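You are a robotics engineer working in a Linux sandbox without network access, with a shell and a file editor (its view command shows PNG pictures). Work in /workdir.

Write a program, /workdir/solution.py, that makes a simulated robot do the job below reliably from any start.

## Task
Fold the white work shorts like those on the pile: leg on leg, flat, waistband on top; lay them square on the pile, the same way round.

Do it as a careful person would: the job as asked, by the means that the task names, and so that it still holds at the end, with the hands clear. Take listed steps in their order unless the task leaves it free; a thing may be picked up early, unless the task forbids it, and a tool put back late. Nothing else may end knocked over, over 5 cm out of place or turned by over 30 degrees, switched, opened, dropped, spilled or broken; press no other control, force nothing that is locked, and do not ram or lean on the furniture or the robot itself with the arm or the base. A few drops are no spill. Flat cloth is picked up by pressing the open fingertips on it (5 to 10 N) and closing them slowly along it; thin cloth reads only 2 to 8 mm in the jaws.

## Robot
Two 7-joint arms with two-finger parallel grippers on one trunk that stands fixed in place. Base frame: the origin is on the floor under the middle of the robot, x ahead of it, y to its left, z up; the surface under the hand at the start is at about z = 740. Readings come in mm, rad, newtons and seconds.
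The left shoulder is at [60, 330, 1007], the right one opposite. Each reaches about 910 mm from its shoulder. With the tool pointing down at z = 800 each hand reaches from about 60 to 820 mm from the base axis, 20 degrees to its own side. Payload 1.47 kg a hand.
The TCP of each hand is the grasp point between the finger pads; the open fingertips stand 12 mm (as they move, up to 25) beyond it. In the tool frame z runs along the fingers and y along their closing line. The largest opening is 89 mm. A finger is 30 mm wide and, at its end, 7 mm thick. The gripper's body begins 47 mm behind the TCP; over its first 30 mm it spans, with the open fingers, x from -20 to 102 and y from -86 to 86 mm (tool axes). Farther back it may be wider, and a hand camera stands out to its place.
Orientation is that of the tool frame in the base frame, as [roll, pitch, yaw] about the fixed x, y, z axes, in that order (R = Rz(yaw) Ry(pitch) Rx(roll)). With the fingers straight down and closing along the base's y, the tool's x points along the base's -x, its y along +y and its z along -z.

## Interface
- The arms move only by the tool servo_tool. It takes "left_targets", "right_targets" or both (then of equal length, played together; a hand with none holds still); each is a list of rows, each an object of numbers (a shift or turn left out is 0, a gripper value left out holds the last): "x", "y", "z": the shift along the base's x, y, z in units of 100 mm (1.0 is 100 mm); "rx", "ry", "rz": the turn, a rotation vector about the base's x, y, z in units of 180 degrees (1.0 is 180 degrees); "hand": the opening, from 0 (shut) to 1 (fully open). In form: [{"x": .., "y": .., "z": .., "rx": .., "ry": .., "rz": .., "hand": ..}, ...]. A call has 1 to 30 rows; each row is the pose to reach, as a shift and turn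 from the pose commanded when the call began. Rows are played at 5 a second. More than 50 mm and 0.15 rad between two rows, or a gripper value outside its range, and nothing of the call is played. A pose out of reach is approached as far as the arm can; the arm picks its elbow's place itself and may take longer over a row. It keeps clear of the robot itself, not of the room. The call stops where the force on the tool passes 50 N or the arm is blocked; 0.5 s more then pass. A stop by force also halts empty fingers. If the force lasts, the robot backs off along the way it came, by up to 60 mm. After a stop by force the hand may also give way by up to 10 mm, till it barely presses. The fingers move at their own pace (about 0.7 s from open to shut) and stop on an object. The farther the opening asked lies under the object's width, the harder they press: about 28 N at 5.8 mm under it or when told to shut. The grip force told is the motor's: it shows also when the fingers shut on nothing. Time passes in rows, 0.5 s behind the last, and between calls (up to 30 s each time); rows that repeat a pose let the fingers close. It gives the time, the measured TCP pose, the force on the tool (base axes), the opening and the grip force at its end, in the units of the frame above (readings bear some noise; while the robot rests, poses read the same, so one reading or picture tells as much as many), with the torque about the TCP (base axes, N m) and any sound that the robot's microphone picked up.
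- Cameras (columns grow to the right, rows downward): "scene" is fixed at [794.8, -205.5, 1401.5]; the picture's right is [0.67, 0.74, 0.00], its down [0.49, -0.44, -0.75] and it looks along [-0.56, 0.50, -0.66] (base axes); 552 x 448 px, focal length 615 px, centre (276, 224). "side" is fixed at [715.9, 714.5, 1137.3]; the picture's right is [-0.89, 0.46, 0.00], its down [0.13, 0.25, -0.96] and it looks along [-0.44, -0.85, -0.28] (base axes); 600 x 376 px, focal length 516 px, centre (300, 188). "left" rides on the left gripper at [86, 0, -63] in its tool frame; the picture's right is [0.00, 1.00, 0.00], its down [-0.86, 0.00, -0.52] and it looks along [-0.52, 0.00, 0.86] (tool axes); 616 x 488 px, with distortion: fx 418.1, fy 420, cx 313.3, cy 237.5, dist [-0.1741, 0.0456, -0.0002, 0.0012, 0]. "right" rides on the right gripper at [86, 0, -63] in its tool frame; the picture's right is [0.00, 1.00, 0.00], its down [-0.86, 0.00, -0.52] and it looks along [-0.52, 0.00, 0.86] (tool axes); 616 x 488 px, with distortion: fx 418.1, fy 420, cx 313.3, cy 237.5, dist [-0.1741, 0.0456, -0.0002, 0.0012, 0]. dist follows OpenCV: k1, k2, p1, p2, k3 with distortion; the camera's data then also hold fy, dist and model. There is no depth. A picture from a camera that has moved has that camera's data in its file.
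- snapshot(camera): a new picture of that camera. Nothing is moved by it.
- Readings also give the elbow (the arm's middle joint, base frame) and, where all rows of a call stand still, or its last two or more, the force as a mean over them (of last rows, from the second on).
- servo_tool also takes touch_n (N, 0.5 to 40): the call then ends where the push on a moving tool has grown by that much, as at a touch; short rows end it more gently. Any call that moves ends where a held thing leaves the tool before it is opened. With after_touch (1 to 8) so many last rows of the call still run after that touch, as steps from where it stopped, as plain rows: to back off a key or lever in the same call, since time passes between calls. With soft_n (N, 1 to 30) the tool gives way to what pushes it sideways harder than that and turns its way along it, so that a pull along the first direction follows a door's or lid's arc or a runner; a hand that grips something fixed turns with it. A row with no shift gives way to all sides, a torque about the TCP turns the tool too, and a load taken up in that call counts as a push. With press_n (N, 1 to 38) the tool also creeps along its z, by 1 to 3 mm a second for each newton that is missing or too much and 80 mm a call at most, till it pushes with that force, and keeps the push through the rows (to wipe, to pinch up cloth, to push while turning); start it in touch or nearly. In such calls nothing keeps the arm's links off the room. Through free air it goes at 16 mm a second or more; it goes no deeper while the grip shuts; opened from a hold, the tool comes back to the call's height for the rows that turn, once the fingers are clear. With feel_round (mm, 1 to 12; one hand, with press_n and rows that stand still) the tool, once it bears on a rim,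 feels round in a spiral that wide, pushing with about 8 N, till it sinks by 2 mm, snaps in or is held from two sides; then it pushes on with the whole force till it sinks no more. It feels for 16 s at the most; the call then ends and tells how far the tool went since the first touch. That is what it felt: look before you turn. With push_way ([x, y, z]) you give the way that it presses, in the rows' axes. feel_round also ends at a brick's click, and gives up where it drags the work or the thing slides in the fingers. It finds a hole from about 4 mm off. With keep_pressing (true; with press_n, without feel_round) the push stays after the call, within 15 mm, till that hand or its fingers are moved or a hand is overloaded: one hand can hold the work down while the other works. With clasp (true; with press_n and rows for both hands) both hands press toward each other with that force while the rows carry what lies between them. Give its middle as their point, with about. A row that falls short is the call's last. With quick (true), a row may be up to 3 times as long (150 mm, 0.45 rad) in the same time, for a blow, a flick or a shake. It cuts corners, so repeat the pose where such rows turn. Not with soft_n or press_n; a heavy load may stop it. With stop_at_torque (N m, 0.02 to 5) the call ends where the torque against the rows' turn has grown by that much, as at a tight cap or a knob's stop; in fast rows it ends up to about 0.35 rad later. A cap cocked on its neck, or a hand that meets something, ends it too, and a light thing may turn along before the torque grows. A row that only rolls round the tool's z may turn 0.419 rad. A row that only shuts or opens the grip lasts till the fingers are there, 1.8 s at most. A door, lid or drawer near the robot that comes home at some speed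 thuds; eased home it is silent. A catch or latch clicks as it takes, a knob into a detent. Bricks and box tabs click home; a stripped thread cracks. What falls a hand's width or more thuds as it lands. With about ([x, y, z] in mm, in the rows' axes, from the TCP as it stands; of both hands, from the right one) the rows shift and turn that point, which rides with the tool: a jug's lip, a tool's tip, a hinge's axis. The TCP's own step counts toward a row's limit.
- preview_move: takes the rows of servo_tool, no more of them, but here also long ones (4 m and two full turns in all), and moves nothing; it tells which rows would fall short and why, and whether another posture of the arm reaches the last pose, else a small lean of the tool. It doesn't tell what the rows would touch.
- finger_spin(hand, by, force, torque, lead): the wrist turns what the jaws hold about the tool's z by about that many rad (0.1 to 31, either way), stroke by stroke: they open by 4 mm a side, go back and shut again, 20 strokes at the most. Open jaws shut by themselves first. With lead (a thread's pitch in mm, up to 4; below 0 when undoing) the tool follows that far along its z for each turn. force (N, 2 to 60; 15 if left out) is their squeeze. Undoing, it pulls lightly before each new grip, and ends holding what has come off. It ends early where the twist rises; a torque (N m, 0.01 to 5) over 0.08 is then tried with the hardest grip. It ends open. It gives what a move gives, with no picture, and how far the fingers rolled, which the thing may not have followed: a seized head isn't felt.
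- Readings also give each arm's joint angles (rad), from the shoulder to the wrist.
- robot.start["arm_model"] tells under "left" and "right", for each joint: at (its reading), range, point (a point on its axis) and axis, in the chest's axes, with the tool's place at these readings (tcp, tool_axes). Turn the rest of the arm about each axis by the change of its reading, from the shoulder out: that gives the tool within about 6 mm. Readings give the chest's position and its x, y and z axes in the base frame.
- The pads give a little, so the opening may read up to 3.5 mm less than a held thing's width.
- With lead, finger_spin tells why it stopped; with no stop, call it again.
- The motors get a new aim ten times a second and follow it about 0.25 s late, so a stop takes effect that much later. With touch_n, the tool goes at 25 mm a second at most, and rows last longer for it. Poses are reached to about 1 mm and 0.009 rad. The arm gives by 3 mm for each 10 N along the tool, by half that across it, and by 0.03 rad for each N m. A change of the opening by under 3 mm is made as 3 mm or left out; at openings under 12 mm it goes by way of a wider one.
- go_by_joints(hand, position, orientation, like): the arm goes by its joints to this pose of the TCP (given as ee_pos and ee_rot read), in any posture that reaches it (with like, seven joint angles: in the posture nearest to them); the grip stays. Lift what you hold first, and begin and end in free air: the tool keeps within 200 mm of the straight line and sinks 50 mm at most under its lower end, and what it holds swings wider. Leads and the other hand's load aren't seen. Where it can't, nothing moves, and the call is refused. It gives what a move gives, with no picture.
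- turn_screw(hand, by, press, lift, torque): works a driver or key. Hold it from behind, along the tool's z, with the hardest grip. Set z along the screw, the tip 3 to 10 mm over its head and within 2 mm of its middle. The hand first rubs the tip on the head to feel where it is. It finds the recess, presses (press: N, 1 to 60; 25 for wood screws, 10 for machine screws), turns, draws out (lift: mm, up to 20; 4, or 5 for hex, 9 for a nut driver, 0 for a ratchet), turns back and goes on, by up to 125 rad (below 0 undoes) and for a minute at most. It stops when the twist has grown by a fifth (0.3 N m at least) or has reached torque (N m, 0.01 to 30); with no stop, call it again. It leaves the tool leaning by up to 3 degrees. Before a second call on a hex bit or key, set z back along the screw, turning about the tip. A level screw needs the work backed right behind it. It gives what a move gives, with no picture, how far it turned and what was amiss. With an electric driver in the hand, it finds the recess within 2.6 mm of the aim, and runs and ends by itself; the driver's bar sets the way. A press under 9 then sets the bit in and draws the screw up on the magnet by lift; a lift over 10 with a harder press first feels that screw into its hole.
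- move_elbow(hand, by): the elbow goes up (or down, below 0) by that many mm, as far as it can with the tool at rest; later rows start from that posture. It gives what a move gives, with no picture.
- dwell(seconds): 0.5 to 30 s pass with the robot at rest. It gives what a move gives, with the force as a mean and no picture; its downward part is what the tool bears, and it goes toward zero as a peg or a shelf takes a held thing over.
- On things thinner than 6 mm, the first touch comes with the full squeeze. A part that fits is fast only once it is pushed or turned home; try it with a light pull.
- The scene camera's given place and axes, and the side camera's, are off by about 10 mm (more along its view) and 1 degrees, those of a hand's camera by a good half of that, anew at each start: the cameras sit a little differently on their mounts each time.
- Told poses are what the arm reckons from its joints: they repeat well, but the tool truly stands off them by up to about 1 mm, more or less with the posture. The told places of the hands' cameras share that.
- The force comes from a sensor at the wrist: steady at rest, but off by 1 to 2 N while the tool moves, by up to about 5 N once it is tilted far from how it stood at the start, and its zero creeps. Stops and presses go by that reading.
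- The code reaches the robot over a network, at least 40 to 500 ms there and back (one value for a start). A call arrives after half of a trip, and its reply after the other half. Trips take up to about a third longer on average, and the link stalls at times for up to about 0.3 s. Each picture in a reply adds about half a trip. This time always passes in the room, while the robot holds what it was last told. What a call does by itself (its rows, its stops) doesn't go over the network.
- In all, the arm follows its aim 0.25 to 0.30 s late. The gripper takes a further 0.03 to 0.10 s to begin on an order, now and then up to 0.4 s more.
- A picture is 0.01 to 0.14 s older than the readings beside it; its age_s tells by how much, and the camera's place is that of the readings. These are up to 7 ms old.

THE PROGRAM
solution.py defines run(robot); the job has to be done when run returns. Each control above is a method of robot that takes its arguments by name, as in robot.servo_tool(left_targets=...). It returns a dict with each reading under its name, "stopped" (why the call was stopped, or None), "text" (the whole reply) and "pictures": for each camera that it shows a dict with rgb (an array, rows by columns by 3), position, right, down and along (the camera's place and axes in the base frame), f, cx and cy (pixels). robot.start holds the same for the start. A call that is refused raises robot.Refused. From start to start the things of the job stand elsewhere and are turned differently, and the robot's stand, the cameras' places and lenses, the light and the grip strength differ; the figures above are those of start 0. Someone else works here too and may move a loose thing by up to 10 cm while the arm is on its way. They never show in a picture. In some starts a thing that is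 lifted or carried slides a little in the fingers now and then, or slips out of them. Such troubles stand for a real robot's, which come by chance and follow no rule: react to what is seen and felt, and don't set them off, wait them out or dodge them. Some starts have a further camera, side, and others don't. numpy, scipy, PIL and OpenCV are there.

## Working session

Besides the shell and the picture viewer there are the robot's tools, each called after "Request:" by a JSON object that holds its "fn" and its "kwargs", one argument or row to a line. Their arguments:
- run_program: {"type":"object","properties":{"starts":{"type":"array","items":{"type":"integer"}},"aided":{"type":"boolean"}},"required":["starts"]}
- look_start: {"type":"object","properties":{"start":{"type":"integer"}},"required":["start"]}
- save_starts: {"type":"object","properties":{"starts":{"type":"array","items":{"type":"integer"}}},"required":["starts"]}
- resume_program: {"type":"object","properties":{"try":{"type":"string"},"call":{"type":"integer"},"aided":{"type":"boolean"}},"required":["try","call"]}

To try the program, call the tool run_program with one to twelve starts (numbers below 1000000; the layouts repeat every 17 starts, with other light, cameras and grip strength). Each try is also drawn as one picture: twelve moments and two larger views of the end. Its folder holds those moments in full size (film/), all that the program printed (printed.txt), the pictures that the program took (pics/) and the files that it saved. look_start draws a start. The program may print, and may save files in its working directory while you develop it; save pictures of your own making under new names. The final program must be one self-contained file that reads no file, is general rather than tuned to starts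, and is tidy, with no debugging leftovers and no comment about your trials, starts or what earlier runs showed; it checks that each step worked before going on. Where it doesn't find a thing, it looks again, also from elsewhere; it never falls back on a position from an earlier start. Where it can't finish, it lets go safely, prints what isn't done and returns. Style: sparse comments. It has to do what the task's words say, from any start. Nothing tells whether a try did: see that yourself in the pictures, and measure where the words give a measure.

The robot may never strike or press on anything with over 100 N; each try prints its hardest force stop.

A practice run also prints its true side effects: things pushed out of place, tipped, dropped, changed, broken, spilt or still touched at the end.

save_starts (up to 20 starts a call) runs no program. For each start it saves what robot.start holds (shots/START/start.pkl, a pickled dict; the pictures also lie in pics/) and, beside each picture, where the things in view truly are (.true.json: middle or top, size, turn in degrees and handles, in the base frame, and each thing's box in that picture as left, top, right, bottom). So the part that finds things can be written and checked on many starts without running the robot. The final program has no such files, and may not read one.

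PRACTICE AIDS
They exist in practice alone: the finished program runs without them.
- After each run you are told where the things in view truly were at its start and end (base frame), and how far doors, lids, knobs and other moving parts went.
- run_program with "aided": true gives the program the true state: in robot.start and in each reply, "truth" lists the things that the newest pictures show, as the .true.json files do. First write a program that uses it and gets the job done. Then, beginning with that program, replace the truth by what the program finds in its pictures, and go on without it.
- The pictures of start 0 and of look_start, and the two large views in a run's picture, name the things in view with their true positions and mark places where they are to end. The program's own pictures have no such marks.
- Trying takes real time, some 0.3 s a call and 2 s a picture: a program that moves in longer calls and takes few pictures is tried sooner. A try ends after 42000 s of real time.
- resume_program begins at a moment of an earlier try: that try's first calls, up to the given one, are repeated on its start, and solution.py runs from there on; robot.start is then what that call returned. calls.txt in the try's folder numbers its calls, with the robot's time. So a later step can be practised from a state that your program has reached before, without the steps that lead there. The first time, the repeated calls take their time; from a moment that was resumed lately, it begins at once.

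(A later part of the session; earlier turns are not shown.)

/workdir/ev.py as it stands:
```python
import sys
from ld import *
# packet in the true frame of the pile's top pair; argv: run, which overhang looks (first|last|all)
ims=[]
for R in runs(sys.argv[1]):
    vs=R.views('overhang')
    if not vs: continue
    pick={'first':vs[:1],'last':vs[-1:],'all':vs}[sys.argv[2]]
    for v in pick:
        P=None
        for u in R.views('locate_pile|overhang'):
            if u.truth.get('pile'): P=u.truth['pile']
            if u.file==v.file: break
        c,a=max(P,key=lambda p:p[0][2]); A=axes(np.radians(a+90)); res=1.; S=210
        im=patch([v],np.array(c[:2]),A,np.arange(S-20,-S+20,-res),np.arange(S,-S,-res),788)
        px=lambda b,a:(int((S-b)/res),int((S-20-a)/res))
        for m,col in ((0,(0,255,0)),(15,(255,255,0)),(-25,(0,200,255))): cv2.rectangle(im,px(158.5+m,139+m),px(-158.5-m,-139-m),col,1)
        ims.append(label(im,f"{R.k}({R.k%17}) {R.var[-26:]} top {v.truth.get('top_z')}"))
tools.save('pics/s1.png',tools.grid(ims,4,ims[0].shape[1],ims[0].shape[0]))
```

Request:
{"fn": "run_program", "kwargs": {
  "starts": [37,45,39,23,24,50,29,30,31,34,38,43],
  "aided": true
}}

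```text
start 37: the program ran to its end; ended at 196 s after 103 calls; force stops 0; side effects: none; picture: runs/011_start37/film.png
truly, at the start (base frame, mm): white work shorts middle [542.0, -174.0, 773.0], its own corners (two of the hem, then the upper outer ends) [[498.0, -155.0, 741.0], [480.0, -271.0, 741.0], [585.0, -306.0, 745.0], [639.0, -165.0, 743.0]], the middle of its top edge [549.0, -253.0, 741.0], 19% lying open; press roller middle [420.0, -670.0, 772.0], turned -90.0 degrees; guide rod middle [480.0, -670.0, 772.0], turned -90.0 degrees; ribbed paste roller middle [350.0, -670.0, 772.0], turned -90.0 degrees; roller rest middle [445.0, -670.0, 758.0], turned -90.0 degrees
truly, at the end (base frame, mm): white work shorts middle [574.0, 320.0, 783.0], its own corners (two of the hem, then the upper outer ends) [[599.0, 179.0, 774.0], [633.0, 151.0, 768.0], [708.0, 246.0, 775.0], [692.0, 254.0, 794.0]], the middle of its top edge [728.0, 426.0, 784.0], 31% lying open; ribbed paste roller middle [350.0, -670.0, 772.0], turned -90.0 degrees; press roller middle [420.0, -670.0, 772.0], turned -90.0 degrees

start 45: the program ran to its end; ended at 325 s after 180 calls; force stops 1, the hardest at 75 N; side effects: none; picture: runs/011_start45/film.png
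truly, at the start (base frame, mm): white work shorts middle [568.0, -192.0, 773.0], its own corners (two of the hem, then the upper outer ends) [[520.0, -183.0, 741.0], [528.0, -300.0, 741.0], [637.0, -312.0, 745.0], [660.0, -163.0, 743.0]], the middle of its top edge [591.0, -268.0, 741.0], 19% lying open
truly, at the end (base frame, mm): white work shorts middle [512.0, -28.0, 758.0], its own corners (two of the hem, then the upper outer ends) [[567.0, -67.0, 742.0], [300.0, -205.0, 743.0], [501.0, 106.0, 793.0], [633.0, -155.0, 774.0]], the middle of its top edge [596.0, -59.0, 796.0], 33% lying open; lid middle [5.0, 688.0, 1070.0], turned -16.0 degrees
Not done: an arm did not get through.

start 39: the program ran to its end; ended at 185 s after 107 calls; force stops 0; side effects: none; picture: runs/011_start39/film.png
truly, at the start (base frame, mm): white work shorts middle [510.0, 4.0, 773.0], its own corners (two of the hem, then the upper outer ends) [[464.0, 20.0, 741.0], [453.0, -97.0, 741.0], [559.0, -126.0, 745.0], [606.0, 17.0, 743.0]], the middle of its top edge [520.0, -75.0, 741.0], 19% lying open
truly, at the end (base frame, mm): white work shorts middle [450.0, 410.0, 781.0], its own corners (two of the hem, then the upper outer ends) [[506.0, 243.0, 774.0], [532.0, 248.0, 786.0], [596.0, 359.0, 781.0], [589.0, 366.0, 791.0]], the middle of its top edge [591.0, 545.0, 789.0], 31% lying open; ribbed paste roller middle [350.0, -570.0, 772.0], turned -90.0 degrees; folded white work shorts middle [464.0, 398.0, 764.0], turned -92.0 degrees; press roller middle [420.0, -570.0, 772.0], turned -90.0 degrees; guide rod middle [480.0, -570.0, 772.0], turned -90.0 degrees; folded white work shorts middle [456.0, 399.0, 748.0], turned -94.0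 degrees; roller rest middle [445.0, -570.0, 758.0], turned -90.0 degrees; roll spindle middle [540.0, -577.0, 772.0], turned -90.0 degrees

start 23: the program ran to its end; ended at 193 s after 98 calls; force stops 0; side effects: none; picture: runs/011_start23/film.png
truly, at the start (base frame, mm): white work shorts middle [424.0, 67.0, 773.0], its own corners (two of the hem, then the upper outer ends) [[377.0, 78.0, 741.0], [378.0, -39.0, 741.0], [487.0, -57.0, 745.0], [518.0, 91.0, 743.0]], the middle of its top edge [443.0, -11.0, 741.0], 19% lying open; guide rod middle [430.0, -520.0, 772.0], turned -90.0 degrees; folded white work shorts middle [435.0, 399.0, 764.0], turned -72.0 degrees; roller rest middle [395.0, -520.0, 758.0], turned -90.0 degrees; folded white work shorts middle [424.0, 408.0, 748.0], turned -74.0 degrees
truly, at the end (base frame, mm): white work shorts middle [425.0, 411.0, 782.0], its own corners (two of the hem, then the upper outer ends) [[508.0, 306.0, 776.0], [563.0, 298.0, 766.0], [584.0, 407.0, 770.0], [562.0, 409.0, 788.0]], the middle of its top edge [516.0, 577.0, 790.0], 30% lying open; press roller middle [370.0, -520.0, 772.0], turned -90.0 degrees; guide rod middle [430.0, -520.0, 772.0], turned -90.0 degrees; ribbed paste roller middle [300.0, -520.0, 772.0], turned -90.0 degrees; folded white work shorts middle [435.0, 399.0, 764.0], turned -72.0 degrees; roller rest middle [395.0, -520.0, 758.0], turned -90.0 degrees; folded white work shorts middle [424.0, 408.0, 748.0], turned -74.0 degrees; roll spindle middle [490.0, -527.0, 772.0], turned -90.0 degrees

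start 24: the program ran to its end; ended at 226 s after 126 calls; force stops 0; side effects: none; picture: runs/011_start24/film.png
truly, at the start (base frame, mm): white work shorts middle [511.0, 100.0, 773.0], its own corners (two of the hem, then the upper outer ends) [[470.0, 126.0, 741.0], [432.0, 15.0, 741.0], [528.0, -38.0, 745.0], [607.0, 91.0, 743.0]], the middle of its top edge [502.0, 20.0, 741.0], 19% lying open; folded white work shorts middle [596.0, 423.0, 764.0], turned -75.0 degrees; folded white work shorts middle [588.0, 430.0, 748.0], turned -77.0 degrees; guide rod middle [480.0, -470.0, 772.0], turned -90.0 degrees; press roller middle [420.0, -470.0, 772.0], turned -90.0 degrees
truly, at the end (base frame, mm): white work shorts middle [578.0, 440.0, 782.0], its own corners (two of the hem, then the upper outer ends) [[703.0, 323.0, 767.0], [719.0, 328.0, 789.0], [725.0, 459.0, 781.0], [718.0, 416.0, 791.0]], the middle of its top edge [668.0, 593.0, 796.0], 30% lying open; ribbed paste roller middle [350.0, -470.0, 772.0], turned -90.0 degrees; press roller middle [420.0, -470.0, 772.0], turned -90.0 degrees; guide rod middle [480.0, -470.0, 772.0], turned -90.0 degrees; roller rest middle [445.0, -470.0, 758.0], turned -90.0 degrees; roll spindle middle [540.0, -477.0, 772.0], turned -90.0 degrees; folded white work shorts middle [592.0, 421.0, 764.0], turned -73.0 degrees

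start 50: the program ran to its end; ended at 216 s after 112 calls; force stops 0; side effects: none; picture: runs/011_start50/film.png
truly, at the start (base frame, mm): white work shorts middle [616.0, 178.0, 773.0], its own corners (two of the hem, then the upper outer ends) [[572.0, 200.0, 741.0], [548.0, 85.0, 741.0], [651.0, 44.0, 745.0], [712.0, 182.0, 743.0]], the middle of its top edge [617.0, 99.0, 741.0], 19% lying open; ribbed paste roller middle [400.0, -320.0, 772.0], turned -90.0 degrees; press roller middle [470.0, -320.0, 772.0], turned -90.0 degrees; guide rod middle [530.0, -320.0, 772.0], turned -90.0 degrees; roller rest middle [495.0, -320.0, 758.0], turned -90.0 degrees
truly, at the end (base frame, mm): white work shorts middle [514.0, 716.0, 782.0], its own corners (two of the hem, then the upper outer ends) [[624.0, 597.0, 774.0], [638.0, 587.0, 791.0], [670.0, 727.0, 788.0], [659.0, 719.0, 791.0]], the middle of its top edge [603.0, 890.0, 794.0], 31% lying open; ribbed paste roller middle [400.0, -320.0, 772.0], turned -90.0 degrees; press roller middle [470.0, -320.0, 772.0], turned -90.0 degrees; guide rod middle [530.0, -320.0, 772.0], turned -90.0 degrees; paster frame middle [525.0, -570.0, 791.0], turned -90.0 degrees; roller rest middle [495.0, -320.0, 758.0], turned -90.0 degrees; roll spindle middle [590.0, -327.0, 772.0], turned -90.0 degrees

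start 29: the program ran to its end; ended at 225 s after 110 calls; force stops 0; side effects: none; picture: runs/011_start29/film.png
truly, at the start (base frame, mm): white work shorts middle [488.0, 178.0, 773.0], its own corners (two of the hem, then the upper outer ends) [[443.0, 197.0, 741.0], [427.0, 80.0, 741.0], [532.0, 46.0, 745.0], [585.0, 188.0, 743.0]], the middle of its top edge [495.0, 99.0, 741.0], 19% lying open; folded white work shorts middle [482.0, 509.0, 764.0], turned -87.0 degrees; folded white work shorts middle [475.0, 508.0, 748.0], turned -90.0 degrees; guide rod middle [430.0, -420.0, 772.0], turned -90.0 degrees; press roller middle [370.0, -420.0, 772.0], turned -90.0 degrees; roller rest middle [395.0, -420.0, 758.0], turned -90.0 degrees; ribbed paste roller middle [300.0, -420.0, 772.0], turned -90.0 degrees; roll spindle middle [490.0, -427.0, 772.0], turned -90.0 degrees
truly, at the end (base frame, mm): white work shorts middle [471.0, 534.0, 783.0], its own corners (two of the hem, then the upper outer ends) [[494.0, 425.0, 776.0], [541.0, 400.0, 774.0], [602.0, 481.0, 773.0], [622.0, 487.0, 792.0]], the middle of its top edge [607.0, 667.0, 781.0], 29% lying open; press roller middle [370.0, -420.0, 772.0], turned -90.0 degrees; guide rod middle [430.0, -420.0, 772.0], turned -90.0 degrees; ribbed paste roller middle [300.0, -420.0, 772.0], turned -90.0 degrees; roll spindle middle [490.0, -427.0, 772.0], turned -90.0 degrees; roller rest middle [395.0, -420.0, 758.0], turned -90.0 degrees; folded white work shorts middle [482.0, 509.0, 764.0], turned -87.0 degrees; folded white work shorts middle [475.0, 508.0, 748.0], turned -90.0 degrees; paster frame middle [425.0, -670.0, 791.0], turned -90.0 degrees
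truly, parts that move: left window turns from 0 (shut) to 40 (open) degrees: 0 at the start, 0 to 0 on the way, 0 at the end

start 30: the program ran to its end; ended at 426 s after 214 calls; force stops 0; side effects: none; picture: runs/011_start30/film.png
truly, at the start (base frame, mm): white work shorts middle [589.0, -6.0, 773.0], its own corners (two of the hem, then the upper outer ends) [[540.0, -3.0, 741.0], [562.0, -118.0, 741.0], [672.0, -117.0, 745.0], [677.0, 34.0, 743.0]], the middle of its top edge [621.0, -79.0, 741.0], 19% lying open; folded white work shorts middle [614.0, 336.0, 764.0], turned -95.0 degrees; folded white work shorts middle [606.0, 342.0, 748.0], turned -98.0 degrees; ribbed paste roller middle [450.0, -570.0, 772.0], turned -90.0 degrees; press roller middle [520.0, -570.0, 772.0], turned -90.0 degrees; guide rod middle [580.0, -570.0, 772.0], turned -90.0 degrees; roller rest middle [545.0, -570.0, 758.0], turned -90.0 degrees
truly, at the end (base frame, mm): white work shorts middle [529.0, 78.0, 763.0], its own corners (two of the hem, then the upper outer ends) [[639.0, 174.0, 768.0], [499.0, 30.0, 741.0], [439.0, -28.0, 744.0], [486.0, -48.0, 747.0]], the middle of its top edge [446.0, -63.0, 741.0], 33% lying open; ribbed paste roller middle [450.0, -570.0, 772.0], turned -90.0 degrees; press roller middle [520.0, -570.0, 772.0], turned -90.0 degrees; roller rest middle [545.0, -570.0, 758.0], turned -90.0 degrees; guide rod middle [580.0, -570.0, 772.0], turned -90.0 degrees
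Not done: the second corner of the waistband was not found.

start 31: the program ran to its end; ended at 491 s after 219 calls; force stops 0; side effects: shorts is still touched; picture: runs/011_start31/film.png
truly, at the start (base frame, mm): white work shorts middle [505.0, -5.0, 773.0], its own corners (two of the hem, then the upper outer ends) [[466.0, 23.0, 741.0], [422.0, -86.0, 741.0], [516.0, -144.0, 745.0], [601.0, -19.0, 743.0]], the middle of its top edge [493.0, -84.0, 741.0], 19% lying open
truly, at the end (base frame, mm): white work shorts middle [416.0, 31.0, 769.0], its own corners (two of the hem, then the upper outer ends) [[218.0, -121.0, 722.0], [630.0, 258.0, 760.0], [440.0, 0.0, 741.0], [349.0, -199.0, 753.0]], the middle of its top edge [406.0, -33.0, 745.0], 31% lying open; folded white work shorts middle [580.0, 460.0, 764.0], turned -88.0 degrees; folded white work shorts middle [573.0, 458.0, 748.0], turned -91.0 degrees; ribbed paste roller middle [350.0, -570.0, 772.0], turned -90.0 degrees; press roller middle [420.0, -570.0, 772.0], turned -90.0 degrees; guide rod middle [480.0, -570.0, 772.0], turned -90.0 degrees; roller rest middle [445.0, -570.0, 758.0], turned -90.0 degrees; roll spindle middle [540.0, -577.0, 772.0], turned -90.0 degrees
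dev time limit

start 34: the program ran to its end; ended at 472 s after 244 calls; force stops 1, the hardest at 57 N; side effects: none; picture: runs/011_start34/film.png
truly, at the start (base frame, mm): white work shorts middle [481.0, 145.0, 773.0], its own corners (two of the hem, then the upper outer ends) [[438.0, 168.0, 741.0], [410.0, 54.0, 741.0], [511.0, 10.0, 745.0], [578.0, 145.0, 743.0]], the middle of its top edge [480.0, 66.0, 741.0], 19% lying open; folded white work shorts middle [506.0, 550.0, 764.0], turned -86.0 degrees; folded white work shorts middle [499.0, 550.0, 748.0], turned -88.0 degrees; guide rod middle [430.0, -420.0, 772.0], turned -90.0 degrees; roller rest middle [395.0, -420.0, 758.0], turned -90.0 degrees; press roller middle [370.0, -420.0, 772.0], turned -90.0 degrees
truly, at the end (base frame, mm): white work shorts middle [491.0, 108.0, 759.0], its own corners (two of the hem, then the upper outer ends) [[487.0, 21.0, 744.0], [441.0, -199.0, 756.0], [421.0, 225.0, 762.0], [554.0, 364.0, 741.0]], the middle of its top edge [540.0, 279.0, 741.0], 39% lying open; press roller middle [370.0, -420.0, 772.0], turned -90.0 degrees; guide rod middle [430.0, -420.0, 772.0], turned -90.0 degrees; ribbed paste roller middle [300.0, -420.0, 772.0], turned -90.0 degrees; roll spindle middle [490.0, -427.0, 772.0], turned -90.0 degrees; roller rest middle [395.0, -420.0, 758.0], turned -90.0 degrees; paster frame middle [425.0, -670.0, 791.0], turned -90.0 degrees
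truly, parts that move: left window turns from 0 (shut) to 40 (open) degrees: 0 at the start, 0 to 0 on the way, 0 at the end
Not done: the second corner of the waistband was not found.

start 38: the program ran to its end; ended at 334 s after 180 calls; force stops 0; side effects: shorts is still touched; picture: runs/011_start38/film.png
truly, at the start (base frame, mm): white work shorts middle [495.0, 57.0, 773.0], its own corners (two of the hem, then the upper outer ends) [[448.0, 64.0, 741.0], [458.0, -53.0, 741.0], [568.0, -62.0, 745.0], [587.0, 88.0, 743.0]], the middle of its top edge [520.0, -19.0, 741.0], 19% lying open
truly, at the end (base frame, mm): white work shorts middle [394.0, 2.0, 752.0], its own corners (two of the hem, then the upper outer ends) [[320.0, -138.0, 744.0], [569.0, 338.0, 763.0], [432.0, 3.0, 748.0], [354.0, -215.0, 745.0]], the middle of its top edge [457.0, -161.0, 742.0], 50% lying open; press roller middle [370.0, -520.0, 772.0], turned -90.0 degrees; guide rod middle [430.0, -520.0, 772.0], turned -90.0 degrees; ribbed paste roller middle [300.0, -520.0, 772.0], turned -90.0 degrees; folded white work shorts middle [447.0, 506.0, 764.0], turned -74.0 degrees; roller rest middle [395.0, -520.0, 758.0], turned -90.0 degrees; roll spindle middle [490.0, -527.0, 772.0], turned -90.0 degrees; folded white work shorts middle [438.0, 513.0, 748.0], turned -76.0 degrees
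Not done: the second corner of the waistband was not found.

start 43: the program ran to its end; ended at 562 s after 329 calls; force stops 0; side effects: shorts is still touched; picture: runs/011_start43/film.png
truly, at the start (base frame, mm): white work shorts middle [404.0, 52.0, 773.0], its own corners (two of the hem, then the upper outer ends) [[364.0, 80.0, 741.0], [322.0, -30.0, 741.0], [416.0, -87.0, 745.0], [500.0, 39.0, 743.0]], the middle of its top edge [393.0, -27.0, 741.0], 19% lying open; folded white work shorts middle [468.0, 496.0, 764.0], turned -69.0 degrees
truly, at the end (base frame, mm): white work shorts middle [495.0, -136.0, 749.0], its own corners (two of the hem, then the upper outer ends) [[293.0, -305.0, 755.0], [295.0, -293.0, 763.0], [698.0, -173.0, 769.0], [709.0, -168.0, 756.0]], the middle of its top edge [697.0, -15.0, 761.0], 42% lying open; guide rod middle [430.0, -520.0, 772.0], turned -90.0 degrees; roller rest middle [395.0, -520.0, 758.0], turned -90.0 degrees; ribbed paste roller middle [300.0, -520.0, 772.0], turned -90.0 degrees
dev time limit
```

```bash
cd /workdir && cp main.py main_011.py && python3 ev.py 011 first && for k in 45; do echo "== $k"; grep -E '^(=|variant|   !)' runs/011_start$k/log.txt | grep -vE 'waist_corners|mount_error|table_edge|= inspect|find_pile|None$' | cut -c1-200; done
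```

```text
== 45
= locate_shorts True
= find_first_corner [[671.98, -157.33], [-0.62, -0.79], [-0.75, 0.66]]
= take_first_corner -1.57
= take_second_corner -1.57
= lay_flat {left: [796.0, 50.49], right: [796.0, -354.03]}
= measure_flat {waist: {left: [786.72, 65.48], right: [807.31, -366.81]}, frame: [[1.0, 0.05], [-0.05, 1.0]], top: [797.02, -150.66], hem: {left: [321.12, 15.06], right: [284.92, -223.77]}, lack: {lef
= TROUBLE measure_flat a corner of the shorts is not where it was laid
= TROUBLE smooth_leg a corner of the shorts is not where it was laid
= TROUBLE spread a corner of the shorts is not where it was laid
= TROUBLE fold a corner of the shorts is not where it was laid
= locate_shorts True
= find_first_corner [[856.45, 131.24], [0.12, -0.99], [-1.0, -0.0]]
= take_first_corner -1.58
   ! left hand out of reach, approached as far as the arm can: row 9 (row 9: joint 1, 3, 7 at its end (1 is at the shoulder); short by 43.0 mm and 0.07 rad)
= TROUBLE trail an arm did not get through
= TROUBLE take_second_corner an arm did not get through
= TROUBLE spread an arm did not get through
= TROUBLE fold an arm did not get through
   ! the left forearm leant on something, up to 115 N
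   ! hardest press of base, trunk or arm so far: 75 N
   ! stopped in row 8 (left hand): the arm was blocked (forearm on something outside); the commanded pose is now the measured one
   ! hardest press of base, trunk or arm so far: 75 N
   ! hardest press of base, trunk or arm so far: 75 N
   ! hardest press of base, trunk or arm so far: 75 N
= locate_shorts True
   ! hardest press of base, trunk or arm so far: 75 N
   ! hardest press of base, trunk or arm so far: 75 N
   ! hardest press of base, trunk or arm so far: 75 N
   ! hardest press of base, trunk or arm so far: 75 N
   ! hardest press of base, trunk or arm so far: 75 N
   ! hardest press of base, trunk or arm so far: 75 N
   ! hardest press of base, trunk or arm so far: 75 N
   ! hardest press of base, trunk or arm so far: 75 N
   ! hardest press of base, trunk or arm so far: 75 N
   ! hardest press of base, trunk or arm so far: 75 N
   ! hardest press of base, trunk or arm so far: 75 N
   ! hardest press of base, trunk or arm so far: 75 N
   ! hardest press of base, trunk or arm so far: 75 N
   ! hardest press of base, trunk or arm so far: 75 N
   ! hardest press of base, trunk or arm so far: 75 N
   ! hardest press of base, trunk or arm so far: 75 N
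   ! hardest press of base, trunk or arm so far: 75 N
   ! hardest press of base, trunk or arm so far: 75 N
   ! hardest press of base, trunk or arm so far: 75 N
   ! hardest press of base, trunk or arm so far: 75 N
   ! hardest press of base, trunk or arm so far: 75 N
   ! hardest press of base, trunk or arm so far: 75 N
   ! hardest press of base, trunk or arm so far: 75 N
   ! hardest press of base, trunk or arm so far: 75 N
   ! hardest press of base, trunk or arm so far: 75 N
   ! hardest press of base, trunk or arm so far: 75 N
   ! hardest press of base, trunk or arm so far: 75 N
   ! hardest press of base, trunk or arm so far: 75 N
   ! hardest press of base, trunk or arm so far: 75 N
   ! hardest press of base, trunk or arm so far: 75 N
   ! hardest press of base, trunk or arm so far: 75 N
   ! hardest press of base, trunk or arm so far: 75 N
   ! hardest press of base, trunk or arm so far: 75 N
   ! hardest press of base, trunk or arm so far: 75 N
   ! hardest press of base, trunk or arm so far: 75 N
   ! hardest press of base, trunk or arm so far: 75 N
= find_first_corner [[352.47, -200.9], [0.96, -0.27], [0.24, 0.97]]
   ! hardest press of base, trunk or arm so far: 75 N
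   ! hardest press of base, trunk or arm so far: 75 N
   ! hardest press of base, trunk or arm so far: 75 N
   ! hardest press of base, trunk or arm so far: 75 N
= take_first_corner -1.57
   ! hardest press of base, trunk or arm so far: 75 N
   ! hardest press of base, trunk or arm so far: 75 N
   ! hardest press of base, trunk or arm so far: 75 N
   ! hardest press of base, trunk or arm so far: 75 N
   ! hardest press of base, trunk or arm so far: 75 N
   ! the left upper arm leant on something, up to 22 N
   ! hardest press of base, trunk or arm so far: 75 N
   ! stopped in row 4 (left hand): the arm was blocked (upper arm on something outside); the commanded pose is now the measured one
= TROUBLE trail an arm did not get through
= TROUBLE take_second_corner an arm did not get through
= TROUBLE spread an arm did not get through
= TROUBLE fold an arm did not get through
   ! hardest press of base, trunk or arm so far: 75 N
   ! hardest press of base, trunk or arm so far: 75 N
   ! hardest press of base, trunk or arm so far: 75 N
   ! the left forearm leant on something, up to 109 N
   ! hardest press of base, trunk or arm so far: 75 N
   ! stopped in row 6 (left hand): the force on the tool passed its limit at 75 N (the readings are from after the stop); the commanded pose is now the measured one
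   ! the left forearm leant on something, up to 42 N
   ! hardest press of base, trunk or arm so far: 75 N
   ! hardest press of base, trunk or arm so far: 75 N
   ! hardest press of base, trunk or arm so far: 75 N
```

View /workdir/pics/s1.png

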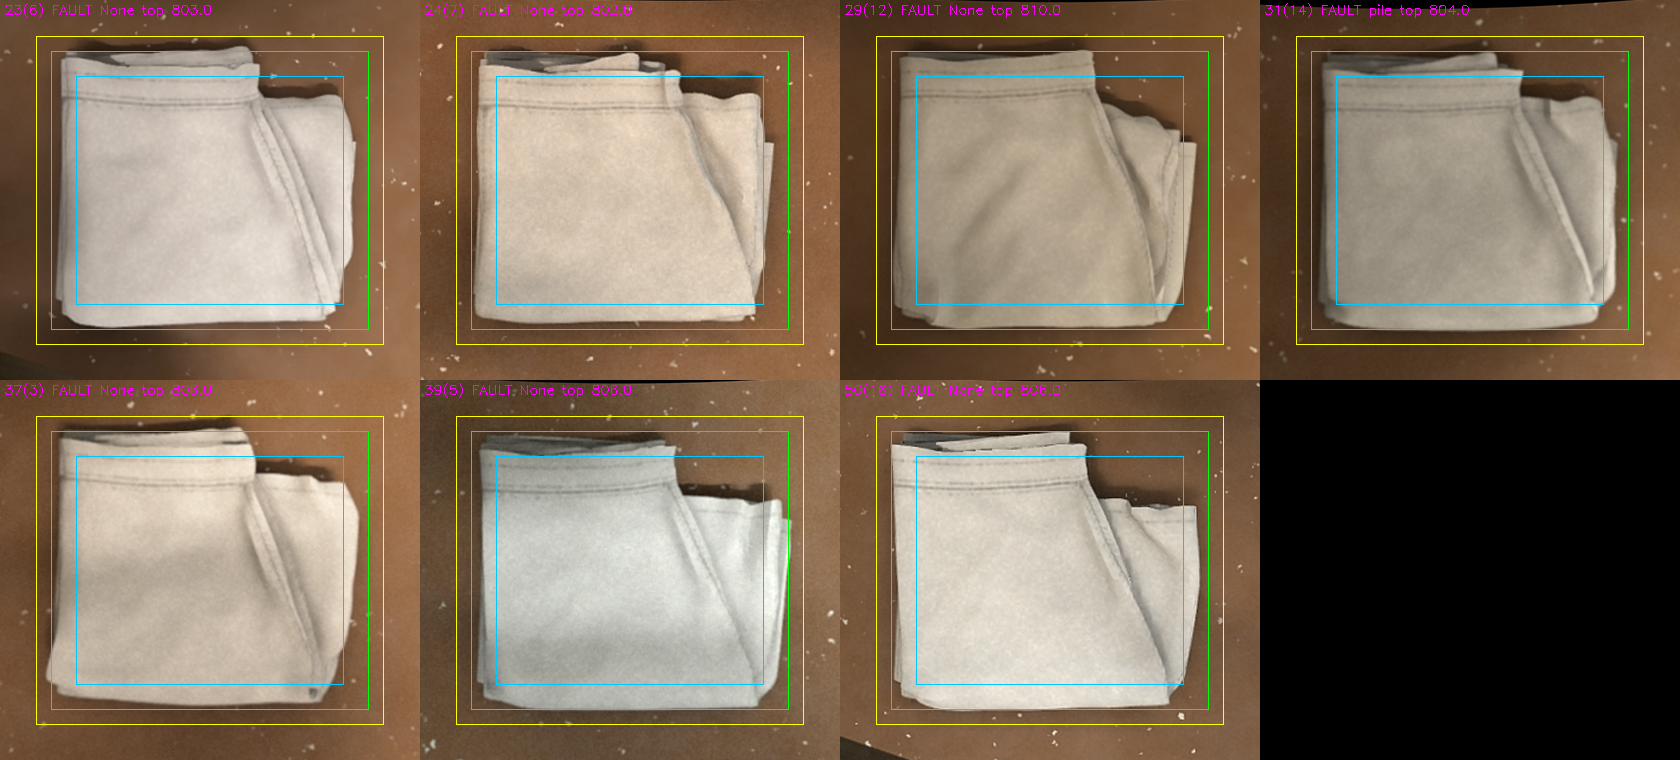

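```bash
cd /workdir && grep -v 'hardest press' runs/011_start45/log.txt | grep -vE 'waist_corners|mount_error|table_edge|= inspect|find_pile|None$' | sed -E 's/ real [0-9]+//; s/^snap ([a-z_]+).*own_corners.: (\[\[.*\]\]), .neck.*/snap \1 \2/' | cut -c1-250 | awk '/take_first_corner/ && !f {f=1} f' | sed -n '1,150p' | grep -vE 'inspect|locate_' | cut -c1-235
```

```text
24 take_first_corner/take servo t 27.7 | l [661, -140, 890] [-1.48, 0.05, -0.41] F0.4 w48.7 q[0.3, 1.1, 0.8, 0.9, -0.4, 1.0, -0.8]
25 take_first_corner/take servo t 28.9 | l [662, -148, 786] [-1.48, 0.04, -0.39] F0.6 w48.7 q[0.3, 1.3, 0.7, 0.8, -0.4, 0.9, -0.8]
26 take_first_corner/take servo t 30.6 | l [662, -148, 770] [-1.48, 0.04, -0.39] F2.1 w49.3 q[0.3, 1.3, 0.7, 0.8, -0.4, 0.9, -0.8]
27 take_first_corner/take servo t 32.4 | l [662, -151, 771] [-1.48, 0.04, -0.39] F6.5 w2.9 q[0.3, 1.3, 0.7, 0.8, -0.4, 0.9, -0.8]
= take_first_corner -1.57
28 take_second_corner/trail servo t 34.5 | l [658, -154, 886] [-1.48, 0.25, -0.2] F0.4 w2.9 q[0.4, 1.0, 0.5, 0.9, -0.6, 1.0, -0.6]
29 take_second_corner/trail servo t 41.1 | l [620, 117, 1028] [-2.5, -0.03, -0.16] F1.1 w2.9 q[-0.4, 0.6, 1.0, 1.3, -0.3, 1.4, -1.9]
30 take_second_corner/trail servo t 43.0 | l [609, 306, 880] [-2.5, -0.24, -0.43] F1.1 w2.9 q[-0.8, 0.8, 1.0, 1.5, -0.2, 1.3, -2.4]
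31 spread/take_second_corner servo t 45.4 | r [566, -25, 1100] [0.54, 0.31, 0.19] F0.6 w88.7 q[-0.2, 0.1, 0.8, 1.7, -0.1, 1.0, 0.1]
snap take_second_corner [[534.0, -49.0, 741.0], [278.0, -109.0, 656.0], [603.0, -43.0, 765.0], [610.0, 287.0, 855.0]]
33 take_second_corner/take servo t 49.0 | r [564, -64, 893] [-2.26, 0.0, -0.0] F0.6 w48.7 q[0.1, 0.4, 0.4, 1.7, -0.2, 1.0, 2.9]
34 take_second_corner/take servo t 50.2 | r [564, -63, 785] [-2.26, 0.0, -0.0] F0.6 w48.7 q[0.2, 0.6, 0.3, 1.8, -0.3, 0.8, 2.9]
35 take_second_corner/take servo t 52.0 | r [566, -63, 769] [-2.26, 0.0, 0.0] F2.4 w48.7 q[0.2, 0.6, 0.3, 1.8, -0.3, 0.8, 2.9]
36 take_second_corner/take servo t 53.6 | r [565, -63, 771] [-2.27, 0.0, 0.0] F6.7 w3.2 q[0.2, 0.6, 0.3, 1.8, -0.3, 0.7, 2.9]
= take_second_corner -1.57
37 spread/lay_flat servo t 58.6 | l [271, -2, 1268] [-1.57, 0.2, -0.0] F1.7 w2.9 q[-0.7, -0.7, 0.9, 1.3, 0.6, 2.0, -1.1] | r [271, -302, 1262] [-1.58, 0.2, -0.0] F0.8 w2.3 q[0.2, -0.8, 0.0, 1.8, -0.0, 1.9, 1.7]
38 spread/lay_flat servo t 61.2 | l [272, 43, 1267] [-1.57, 0.2, 0.0] F1.8 w2.9 q[-0.6, -0.7, 0.8, 1.4, 0.5, 2.0, -1.2] | r [272, -347, 1267] [-1.57, 0.2, -0.0] F1.2 w2.3 q[0.1, -0.8, -0.1, 1.8, -0.1, 1.9, 1.6]
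39 spread/lay_flat servo t 66.0 | l [774, 43, 786] [-1.57, 0.3, -0.12] F0.3 w2.9 q[-2.3, -1.3, 2.2, 0.9, 1.1, 1.0, -1.6] | r [779, -344, 788] [-1.57, 0.09, -0.0] F0.8 w2.3 q[0.1, 1.0, -0.1, 1.0, 0.1, 1.0, 1.5]
40 spread/lay_flat servo t 68.0 | l [774, 43, 785] [-1.57, 0.3, -0.12] F0.6 w39.7 q[-2.3, -1.3, 2.2, 0.9, 1.1, 1.0, -1.6] | r [778, -344, 788] [-1.57, 0.09, -0.0] F0.4 w39.7 q[0.1, 1.0, -0.1, 1.0, 0.1, 1.0, 1.5]
41 spread/lay_flat servo t 69.3 | l [801, 52, 896] [-1.56, 0.33, -0.14] F0.4 w40.0 q[-2.5, -1.2, 2.1, 0.7, 1.0, 1.2, -1.5] | r [804, -353, 897] [-1.57, 0.18, -0.0] F0.7 w39.7 q[0.0, 1.0, -0.2, 0.8, 0.1, 1.2, 1.5]
= lay_flat {left: [796.0, 50.49], right: [796.0, -354.03]}
42 spread/measure_flat servo t 72.5 | l [370, 450, 1149] [-0.0, 0.5, 0.0] F0.2 w88.4 q[-1.3, -1.0, 0.4, 2.3, 0.7, 1.5, -1.0] | r [608, -152, 1211] [-0.0, 0.36, -0.0] F0.7 w88.7 q[0.3, 0.2, 0.1, 1.3, -0.2, 1.4, 0.4]
snap measure_flat [[790.0, -366.0, 742.0], [277.0, -216.0, 677.0], [438.0, -32.0, 767.0], [781.0, 30.0, 753.0]]
44 spread/measure_flat servo t 74.8 | l [370, 450, 1150] [-0.0, 0.5, 0.0] F0.1 w88.4 q[-1.3, -0.9, 0.4, 2.3, 0.7, 1.5, -1.0] | r [367, -151, 1211] [0.0, 0.36, 0.0] F0.3 w88.7 q[0.4, -0.6, 0.2, 2.0, -0.1, 1.4, 0.5]
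snap measure_flat [[790.0, -366.0, 742.0], [277.0, -216.0, 677.0], [438.0, -32.0, 767.0], [781.0, 30.0, 753.0]]
= measure_flat {waist: {left: [786.72, 65.48], right: [807.31, -366.81]}, frame: [[1.0, 0.05], [-0.05, 1.0]], top: [797.02, -150.66], hem: {left: [321.12, 15.06], right: [284.92, -223.77]}, lack: {left: 34.18, right: 231.38}}
46 smooth_leg/take servo t 76.8 | r [370, -450, 1150] [-0.0, 0.5, 0.0] F0.8 w88.7 q[0.3, -1.0, -0.4, 2.4, -0.3, 1.2, -0.0]
47 smooth_leg/take servo t 80.6 | l [339, 13, 892] [0.05, -0.01, -0.0] F0.2 w48.4 q[0.1, -0.1, 0.8, 2.3, 0.1, 0.9, 0.8]
48 smooth_leg/take servo t 81.8 | l [338, 12, 786] [0.04, -0.0, 0.0] F0.3 w48.4 q[0.1, 0.2, 0.7, 2.4, -0.3, 0.6, 1.1]
49 smooth_leg/take servo t 83.7 | l [339, 12, 766] [0.04, -0.0, 0.0] F2.2 w48.4 q[0.2, 0.3, 0.7, 2.4, -0.4, 0.5, 1.2]
50 smooth_leg/take servo t 86.1 | l [340, 10, 767] [0.05, 0.01, -0.01] F6.2 w4.1 q[0.2, 0.3, 0.6, 2.4, -0.4, 0.5, 1.2]
51 spread/smooth_leg servo t 88.5 | l [341, 119, 781] [0.04, -0.0, 0.01] F0.6 w3.5 q[-0.1, 0.0, 0.7, 2.7, -0.0, 0.5, 0.7]
52 spread/smooth_leg servo t 89.5 | l [341, 119, 781] [0.05, -0.0, 0.01] F0.2 w39.7 q[-0.1, 0.0, 0.7, 2.7, -0.0, 0.5, 0.7]
53 spread/smooth_leg servo t 90.8 | l [340, 146, 891] [0.05, -0.0, 0.0] F0.6 w39.7 q[0.0, -0.4, 0.6, 2.6, 0.3, 0.9, 0.4]
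54 smooth_leg/measure_flat servo t 93.2 | l [370, 450, 1150] [0.0, 0.5, 0.01] F0.3 w88.4 q[-0.2, -0.9, -0.2, 2.4, 0.0, 1.2, -0.3] | r [609, -151, 1210] [0.0, 0.36, -0.0] F0.5 w88.7 q[0.5, 0.2, -0.1, 1.3, -0.1, 1.4, 0.4]
snap measure_flat [[703.0, -357.0, 756.0], [288.0, -51.0, 613.0], [421.0, 60.0, 768.0], [771.0, 20.0, 751.0]]
56 smooth_leg/measure_flat servo t 95.5 | l [371, 450, 1150] [0.0, 0.5, -0.0] F0.3 w88.4 q[-0.2, -0.9, -0.2, 2.4, 0.0, 1.2, -0.3] | r [369, -150, 1212] [-0.0, 0.36, 0.0] F0.5 w88.7 q[0.6, -0.6, 0.1, 2.0, -0.2, 1.5, 0.6]
snap measure_flat [[703.0, -357.0, 756.0], [288.0, -51.0, 613.0], [421.0, 60.0, 768.0], [771.0, 20.0, 751.0]]
= TROUBLE measure_flat a corner of the shorts is not where it was laid
= TROUBLE smooth_leg a corner of the shorts is not where it was laid
= TROUBLE spread a corner of the shorts is not where it was laid
= TROUBLE fold a corner of the shorts is not where it was laid
58 let_go servo t 97.5 | l [370, 450, 1150] [0.0, 0.5, -0.0] F0.1 w88.4 q[-0.2, -0.9, -0.2, 2.4, 0.0, 1.2, -0.3] | r [369, -450, 1149] [-0.0, 0.5, -0.0] F0.4 w88.7 q[0.5, -1.1, -0.5, 2.3, -0.5, 1.3, 0.1]
61 loosen servo t 101.9 | l [506, -39, 1251] [-0.69, 0.28, -0.23] F0.2 w88.4 q[0.1, 0.3, 0.8, 1.1, -0.2, 1.5, 0.1] | r [370, -450, 1150] [0.0, 0.5, 0.0] F0.6 w88.7 q[0.5, -1.1, -0.5, 2.3, -0.5, 1.3, 0.1]
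snap loosen [[703.0, -357.0, 756.0], [288.0, -51.0, 613.0], [421.0, 60.0, 768.0], [771.0, 20.0, 751.0]]
63 loosen servo t 104.8 | l [346, 76, 892] [-0.73, 0.0, -0.0] F0.3 w22.0 q[0.0, -0.2, 0.7, 2.5, 0.2, 0.9, -0.2]
64 loosen servo t 106.2 | l [346, 76, 786] [-0.73, -0.0, 0.0] F0.2 w22.0 q[-0.0, 0.1, 0.7, 2.6, -0.1, 0.5, 0.1]
65 loosen servo t 108.0 | l [347, 75, 768] [-0.72, -0.0, 0.0] F1.6 w22.0 q[-0.0, 0.2, 0.7, 2.6, -0.3, 0.5, 0.2]
66 loosen servo t 109.6 | l [347, 75, 767] [-0.72, 0.0, 0.0] F7.2 w0.0 q[-0.0, 0.2, 0.7, 2.6, -0.3, 0.5, 0.2]
67 loosen servo t 111.7 | l [347, 75, 767] [-0.72, 0.0, 0.0] F1.1 w39.7 q[-0.0, 0.2, 0.7, 2.6, -0.3, 0.5, 0.2]
68 loosen servo t 112.9 | l [347, 76, 874] [-0.72, 0.0, -0.0] F0.2 w40.0 q[-0.1, -0.2, 0.8, 2.5, 0.2, 0.8, -0.2]
69 loosen servo t 113.9 | l [346, 76, 892] [-0.72, -0.01, -0.0] F0.3 w36.0 q[-0.1, -0.3, 0.8, 2.5, 0.2, 0.9, -0.2]
70 loosen servo t 115.2 | l [346, 76, 786] [-0.73, 0.0, 0.0] F0.6 w36.0 q[-0.1, 0.1, 0.8, 2.6, -0.2, 0.5, 0.1]
71 loosen servo t 117.0 | l [348, 75, 767] [-0.72, 0.0, 0.0] F1.5 w36.0 q[-0.1, 0.2, 0.8, 2.6, -0.3, 0.5, 0.2]
72 loosen servo t 118.6 | l [348, 75, 768] [-0.73, 0.0, -0.0] F5.3 w5.2 q[-0.1, 0.2, 0.8, 2.6, -0.3, 0.5, 0.2]
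73 throw_down/trail servo t 119.8 | l [346, 76, 889] [-0.73, -0.0, 0.0] F1.7 w5.2 q[-0.1, -0.3, 0.8, 2.5, 0.2, 0.9, -0.2]
74 throw_down/trail servo t 126.8 | l [749, 59, 891] [0.31, 0.34, -0.11] F0.7 w4.1 q[-2.2, -1.0, 2.2, 1.2, 0.9, 1.0, 0.3]
75 throw_down/trail servo t 128.8 | l [826, 110, 801] [0.3, 0.43, -0.12] F0.9 w4.1 q[-2.5, -1.3, 2.3, 0.9, 1.0, 0.8, 0.2]
76 loosen/throw_down servo t 131.0 | l [826, 111, 800] [0.3, 0.43, -0.12] F0.3 w40.0 q[-2.5, -1.3, 2.3, 0.9, 1.0, 0.8, 0.2]
77 loosen/throw_down servo t 132.4 | l [848, 127, 909] [0.29, 0.46, -0.13] F0.3 w40.0 q[-2.6, -1.2, 2.2, 0.7, 1.0, 1.0, 0.3]
78 spread/find_first_corner servo t 134.1 | l [546, -16, 1170] [-0.62, 0.29, -0.21] F0.9 w88.4 q[-1.6, -0.3, 2.0, 1.4, 0.4, 1.3, -0.2] | r [370, -450, 1150] [0.0, 0.5, 0.0] F0.7 w88.7 q[0.5, -1.1, -0.5, 2.3, -0.5, 1.3, 0.1]
snap find_first_corner [[434.0, -119.0, 760.0], [709.0, -49.0, 767.0], [663.0, -17.0, 767.0], [443.0, -32.0, 772.0]]
80 spread/find_first_corner servo t 135.5 | l [611, 32, 1171] [-0.5, 0.32, -0.17] F0.5 w88.4 q[-1.9, -0.5, 2.0, 1.2, 0.5, 1.4, -0.3] | r [370, -450, 1150] [-0.01, 0.5, -0.0] F0.6 w88.7 q[0.5, -1.1, -0.5, 2.3, -0.5, 1.3, 0.1]
snap find_first_corner [[434.0, -119.0, 760.0], [709.0, -49.0, 767.0], [663.0, -17.0, 767.0], [443.0, -32.0, 772.0]]
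= find_first_corner [[856.45, 131.24], [0.12, -0.99], [-1.0, -0.0]]
90 take_first_corner/take servo t 146.8 | l [832, 141, 889] [-0.72, 0.39, -0.34] F0.5 w48.4 q[-2.6, -1.1, 2.4, 0.9, 1.1, 1.0, -1.0]
91 take_first_corner/take servo t 148.2 | l [841, 133, 786] [-0.73, 0.38, -0.34] F0.5 w48.4 q[-2.7, -1.3, 2.4, 0.8, 1.2, 0.9, -1.0]
92 take_first_corner/take servo t 149.8 | l [842, 132, 775] [-0.73, 0.37, -0.34] F2.1 w48.4 q[-2.7, -1.4, 2.4, 0.7, 1.2, 0.9, -1.0]
93 take_first_corner/take servo t 152.0 | l [843, 131, 773] [-0.74, 0.38, -0.34] F7.1 w2.0 q[-2.7, -1.4, 2.4, 0.7, 1.2, 0.9, -1.0]
= take_first_corner -1.58
94 take_second_corner/trail servo t 153.4 | l [841, 127, 885] [-0.72, 0.49, -0.13] F0.7 w2.0 q[-2.5, -1.2, 2.2, 0.9, 1.0, 0.9, -0.8]
95 take_second_corner/trail servo t 160.8 | l [565, 35, 1122] [-2.51, 0.08, -0.05] F2.0 w2.0 q[-1.9, -0.6, 2.0, 1.1, 0.5, 1.6, -2.3]
96 take_second_corner/trail servo t 164.2 | l [610, 305, 878] [-2.51, -0.23, -0.44] F1.1 w2.0 q[-2.7, -0.8, 2.3, 1.5, 0.9, 1.6, -3.0]
97 spread/take_second_corner servo t 165.8 | r [565, -23, 1099] [0.55, 0.3, 0.18] F0.8 w88.7 q[0.9, 0.1, -0.4, 1.7, 0.1, 1.0, -0.0]
snap take_second_corner [[404.0, -154.0, 742.0], [584.0, 166.0, 754.0], [673.0, 98.0, 779.0], [509.0, -91.0, 741.0]]
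99 spread/take_second_corner servo t 167.8 | r [370, -452, 1151] [-0.0, 0.51, 0.0] F0.6 w88.7 q[0.5, -1.1, -0.5, 2.3, -0.5, 1.3, 0.1]
100 take_second_corner/trail servo t 175.3 | l [564, 37, 1122] [-2.03, 0.08, -0.04] F1.6 w2.0 q[-2.0, -0.4, 2.3, 1.2, 0.3, 1.6, -1.7]
101 take_second_corner/trail servo t 178.8 | l [610, 305, 879] [-2.03, -0.24, -0.44] F1.2 w2.0 q[-2.8, -0.7, 2.4, 1.5, 0.8, 1.5, -2.5]
102 spread/take_second_corner servo t 180.4 | r [565, -24, 1099] [0.55, 0.31, 0.19] F0.4 w88.7 q[1.0, 0.1, -0.5, 1.7, 0.1, 1.0, -0.0]
snap take_second_corner [[454.0, -125.0, 743.0], [580.0, 127.0, 768.0], [672.0, 114.0, 748.0], [509.0, -41.0, 741.0]]
104 spread/take_second_corner servo t 182.4 | r [371, -452, 1151] [-0.0, 0.5, 0.0] F0.5 w88.7 q[0.5, -1.1, -0.5, 2.3, -0.5, 1.3, 0.1]
105 take_second_corner/trail servo t 189.1 | l [567, 35, 1122] [-2.98, 0.08, -0.04] F1.3 w2.0 q[-2.1, -0.4, 2.4, 1.1, 0.3, 1.6, -2.6]
106 take_second_corner/trail servo t 191.5 | l [620, 238, 926] [-2.96, -0.18, -0.32] F1.0 w2.0 q[-3.0, -0.5, 3.1, 1.5, 0.4, 1.3, -3.1]
   ! left hand out of reach, approached as far as the arm can: row 9 (row 9: joint 1, 3, 7 at its end (1 is at the shoulder); short by 43.0 mm and 0.07 rad)
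= TROUBLE trail an arm did not get through
= TROUBLE take_second_corner an arm did not get through
= TROUBLE spread an arm did not get through
= TROUBLE fold an arm did not get through
107 let_go servo t 195.1 | l [595, -151, 853] [-2.97, 0.06, -0.06] F0.6 w2.0 q[-2.2, -1.0, 2.6, 0.9, 0.5, 1.2, -2.4]
108 let_go servo t 196.5 | l [595, -150, 853] [-2.97, 0.06, -0.06] F0.5 w40.0 q[-2.2, -1.0, 2.6, 0.9, 0.5, 1.2, -2.4]
109 let_go servo t 198.5 | l [594, -150, 961] [-2.97, 0.08, -0.07] F0.4 w40.0 q[-2.2, -1.0, 2.6, 0.6, 0.5, 1.5, -2.4]
110 let_go servo t 202.0 | l [465, 183, 1060] [-1.31, 0.3, -0.05] F5.0 w88.4 q[-1.7, 0.6, 2.3, 2.2, -0.6, 1.2, -0.5] | r [371, -451, 1151] [-0.0, 0.5, 0.0] F0.6 w88.7 q[0.5, -1.1, -0.5, 2.3, -0.5, 1.3, 0.1]
   ! the left forearm leant on something, up to 115 N
   ! stopped in row 8 (left hand): the arm was blocked (forearm on something outside); the commanded pose is now the measured one
111 let_go go_by t 206.2 | l [370, 449, 1150] [-0.0, 0.5, -0.0] F0.4 w88.4 q[-0.5, -0.8, -0.0, 2.4, 0.2, 1.2, -0.5]
112 let_go servo t 207.0 | l [371, 450, 1150] [0.01, 0.5, 0.0] F0.5 w88.4 q[-0.5, -0.8, -0.0, 2.4, 0.2, 1.2, -0.5]
115 loosen servo t 211.3 | l [472, -14, 1250] [-0.7, 0.28, -0.24] F0.5 w88.4 q[-0.4, 0.1, 1.1, 1.3, -0.1, 1.4, 0.0] | r [370, -450, 1150] [0.01, 0.5, 0.0] F0.8 w88.7 q[0.5, -1.1, -0.5, 2.3, -0.5, 1.3, 0.1]
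snap loosen [[400.0, -145.0, 742.0], [632.0, 13.0, 766.0], [739.0, -9.0, 752.0], [486.0, -95.0, 741.0]]
117 loosen servo t 213.3 | l [380, -16, 892] [-0.83, -0.0, 0.01] F0.7 w22.3 q[-0.3, 0.2, 1.2, 2.1, -0.3, 0.9, 0.2]
118 loosen servo t 214.5 | l [380, -16, 786] [-0.81, -0.0, -0.0] F0.1 w22.3 q[-0.1, 0.5, 0.9, 2.2, -0.6, 0.7, 0.4]
119 loosen servo t 216.2 | l [380, -16, 772] [-0.83, -0.0, -0.0] F1.9 w22.3 q[-0.0, 0.5, 0.8, 2.2, -0.6, 0.7, 0.4]
120 loosen servo t 218.0 | l [379, -17, 769] [-0.83, -0.0, -0.01] F6.8 w0.0 q[-0.0, 0.5, 0.8, 2.2, -0.6, 0.7, 0.4]
121 loosen servo t 220.0 | l [379, -17, 771] [-0.83, -0.0, -0.01] F1.6 w40.0 q[-0.0, 0.5, 0.8, 2.2, -0.6, 0.7, 0.4]
122 loosen servo t 221.2 | l [380, -16, 876] [-0.82, 0.0, -0.0] F0.6 w40.0 q[-0.2, 0.3, 1.1, 2.2, -0.3, 0.9, 0.2]
123 loosen servo t 222.3 | l [380, -16, 892] [-0.83, -0.0, -0.0] F0.5 w36.0 q[-0.3, 0.2, 1.1, 2.1, -0.2, 0.9, 0.2]
124 loosen servo t 223.5 | l [379, -16, 785] [-0.82, 0.0, 0.0] F0.4 w36.0 q[-0.0, 0.5, 0.9, 2.2, -0.6, 0.7, 0.4]
125 loosen servo t 225.1 | l [381, -16, 771] [-0.82, 0.0, -0.0] F2.0 w36.0 q[-0.0, 0.5, 0.8, 2.2, -0.6, 0.7, 0.4]
126 loosen servo t 229.7 | l [380, -17, 770] [-0.82, 0.01, 0.0] F6.9 w2.0 q[-0.0, 0.5, 0.8, 2.2, -0.6, 0.7, 0.4]
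127 throw_down/trail servo t 230.9 | l [380, -14, 888] [-0.82, -0.0, 0.0] F1.0 w2.0 q[-0.3, 0.2, 1.1, 2.2, -0.2, 0.9, 0.2]
128 throw_down/trail servo t 238.4 | l [748, 56, 892] [0.3, 0.34, -0.12] F0.6 w2.0 q[-2.2, -1.0, 2.1, 1.2, 1.0, 1.0, 0.2]
129 throw_down/trail servo t 239.6 | l [826, 110, 802] [0.3, 0.43, -0.13] F1.6 w2.0 q[-2.5, -1.3, 2.2, 0.9, 1.1, 0.8, 0.2]
130 loosen/throw_down servo t 240.8 | l [826, 112, 799] [0.3, 0.43, -0.13] F0.1 w40.0 q[-2.5, -1.3, 2.2, 0.9, 1.1, 0.8, 0.2]
131 loosen/throw_down servo t 242.8 | l [850, 127, 909] [0.3, 0.46, -0.13] F0.2 w40.0 q[-2.6, -1.2, 2.2, 0.6, 1.0, 1.0, 0.3]
132 spread/find_first_corner servo t 244.7 | l [544, -16, 1170] [-0.62, 0.3, -0.21] F0.1 w88.7 q[-1.5, -0.4, 1.9, 1.4, 0.4, 1.3, -0.2] | r [370, -450, 1150] [-0.0, 0.5, 0.0] F1.1 w88.7 q[0.5, -1.1, -0.5, 2.3, -0.5, 1.3, 0.1]
snap find_first_corner [[721.0, -115.0, 751.0], [401.0, -103.0, 741.0], [566.0, -135.0, 742.0], [748.0, -50.0, 741.0]]
142 spread/shake_out servo t 255.8 | l [562, 12, 1249] [-0.57, 0.32, -0.21] F0.3 w88.7 q[-0.1, 0.4, 1.0, 1.0, -0.4, 1.5, 0.2] | r [370, -450, 1150] [-0.0, 0.49, -0.0] F1.0 w88.7 q[0.5, -1.1, -0.5, 2.3, -0.5, 1.3, 0.1]
snap shake_out [[721.0, -115.0, 751.0], [401.0, -103.0, 741.0], [566.0, -135.0, 742.0], [748.0, -50.0, 741.0]]
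144 shake_out/take servo t 257.8 | l [404, -110, 892] [-0.91, -0.0, 0.0] F0.8 w48.7 q[0.1, 0.6, 1.0, 1.8, -0.5, 1.1, 0.3]
145 shake_out/take servo t 259.0 | l [406, -111, 787] [-0.92, -0.0, -0.0] F0.4 w48.7 q[0.2, 0.7, 0.8, 1.8, -0.7, 0.9, 0.4]
146 shake_out/take servo t 260.9 | l [406, -110, 767] [-0.92, 0.0, -0.0] F1.4 w49.3 q[0.2, 0.8, 0.8, 1.8, -0.7, 0.9, 0.4]
147 shake_out/take servo t 262.1 | l [408, -111, 771] [-0.92, 0.01, -0.0] F8.1 w3.2 q[0.2, 0.8, 0.8, 1.8, -0.7, 0.9, 0.4]
148 throw_down/trail servo t 263.3 | l [405, -110, 887] [-0.92, -0.01, -0.0] F1.0 w2.0 q[0.1, 0.6, 0.9, 1.8, -0.5, 1.1, 0.3]
149 throw_down/trail servo t 270.7 | l [722, 39, 922] [0.3, 0.31, -0.11] F0.8 w2.0 q[-0.1, 0.9, 0.8, 1.3, -0.8, 1.0, 1.1]
150 throw_down/trail servo t 272.9 | l [827, 112, 800] [0.3, 0.43, -0.12] F1.3 w2.0 q[-0.0, 1.2, 0.7, 0.9, -0.8, 0.7, 0.9]
151 shake_out/throw_down servo t 273.9 | l [827, 112, 798] [0.3, 0.43, -0.12] F0.3 w40.0 q[-0.0, 1.2, 0.7, 0.9, -0.8, 0.7, 0.9]
152 shake_out/throw_down servo t 275.3 | l [849, 127, 909] [0.3, 0.47, -0.13] F0.4 w40.0 q[0.0, 1.2, 0.7, 0.7, -0.7, 0.9, 0.8]
153 spread/find_first_corner servo t 277.8 | l [546, -17, 1171] [-0.62, 0.29, -0.21] F0.4 w88.7 q[-0.4, 0.4, 1.3, 1.4, -0.5, 1.3, 0.3] | r [370, -450, 1150] [-0.0, 0.5, 0.0] F1.1 w88.7 q[0.5, -1.1, -0.5, 2.3, -0.5, 1.3, 0.1]
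snap find_first_corner [[426.0, -266.0, 743.0], [806.0, 47.0, 759.0], [456.0, -119.0, 750.0], [355.0, -202.0, 761.0]]
```

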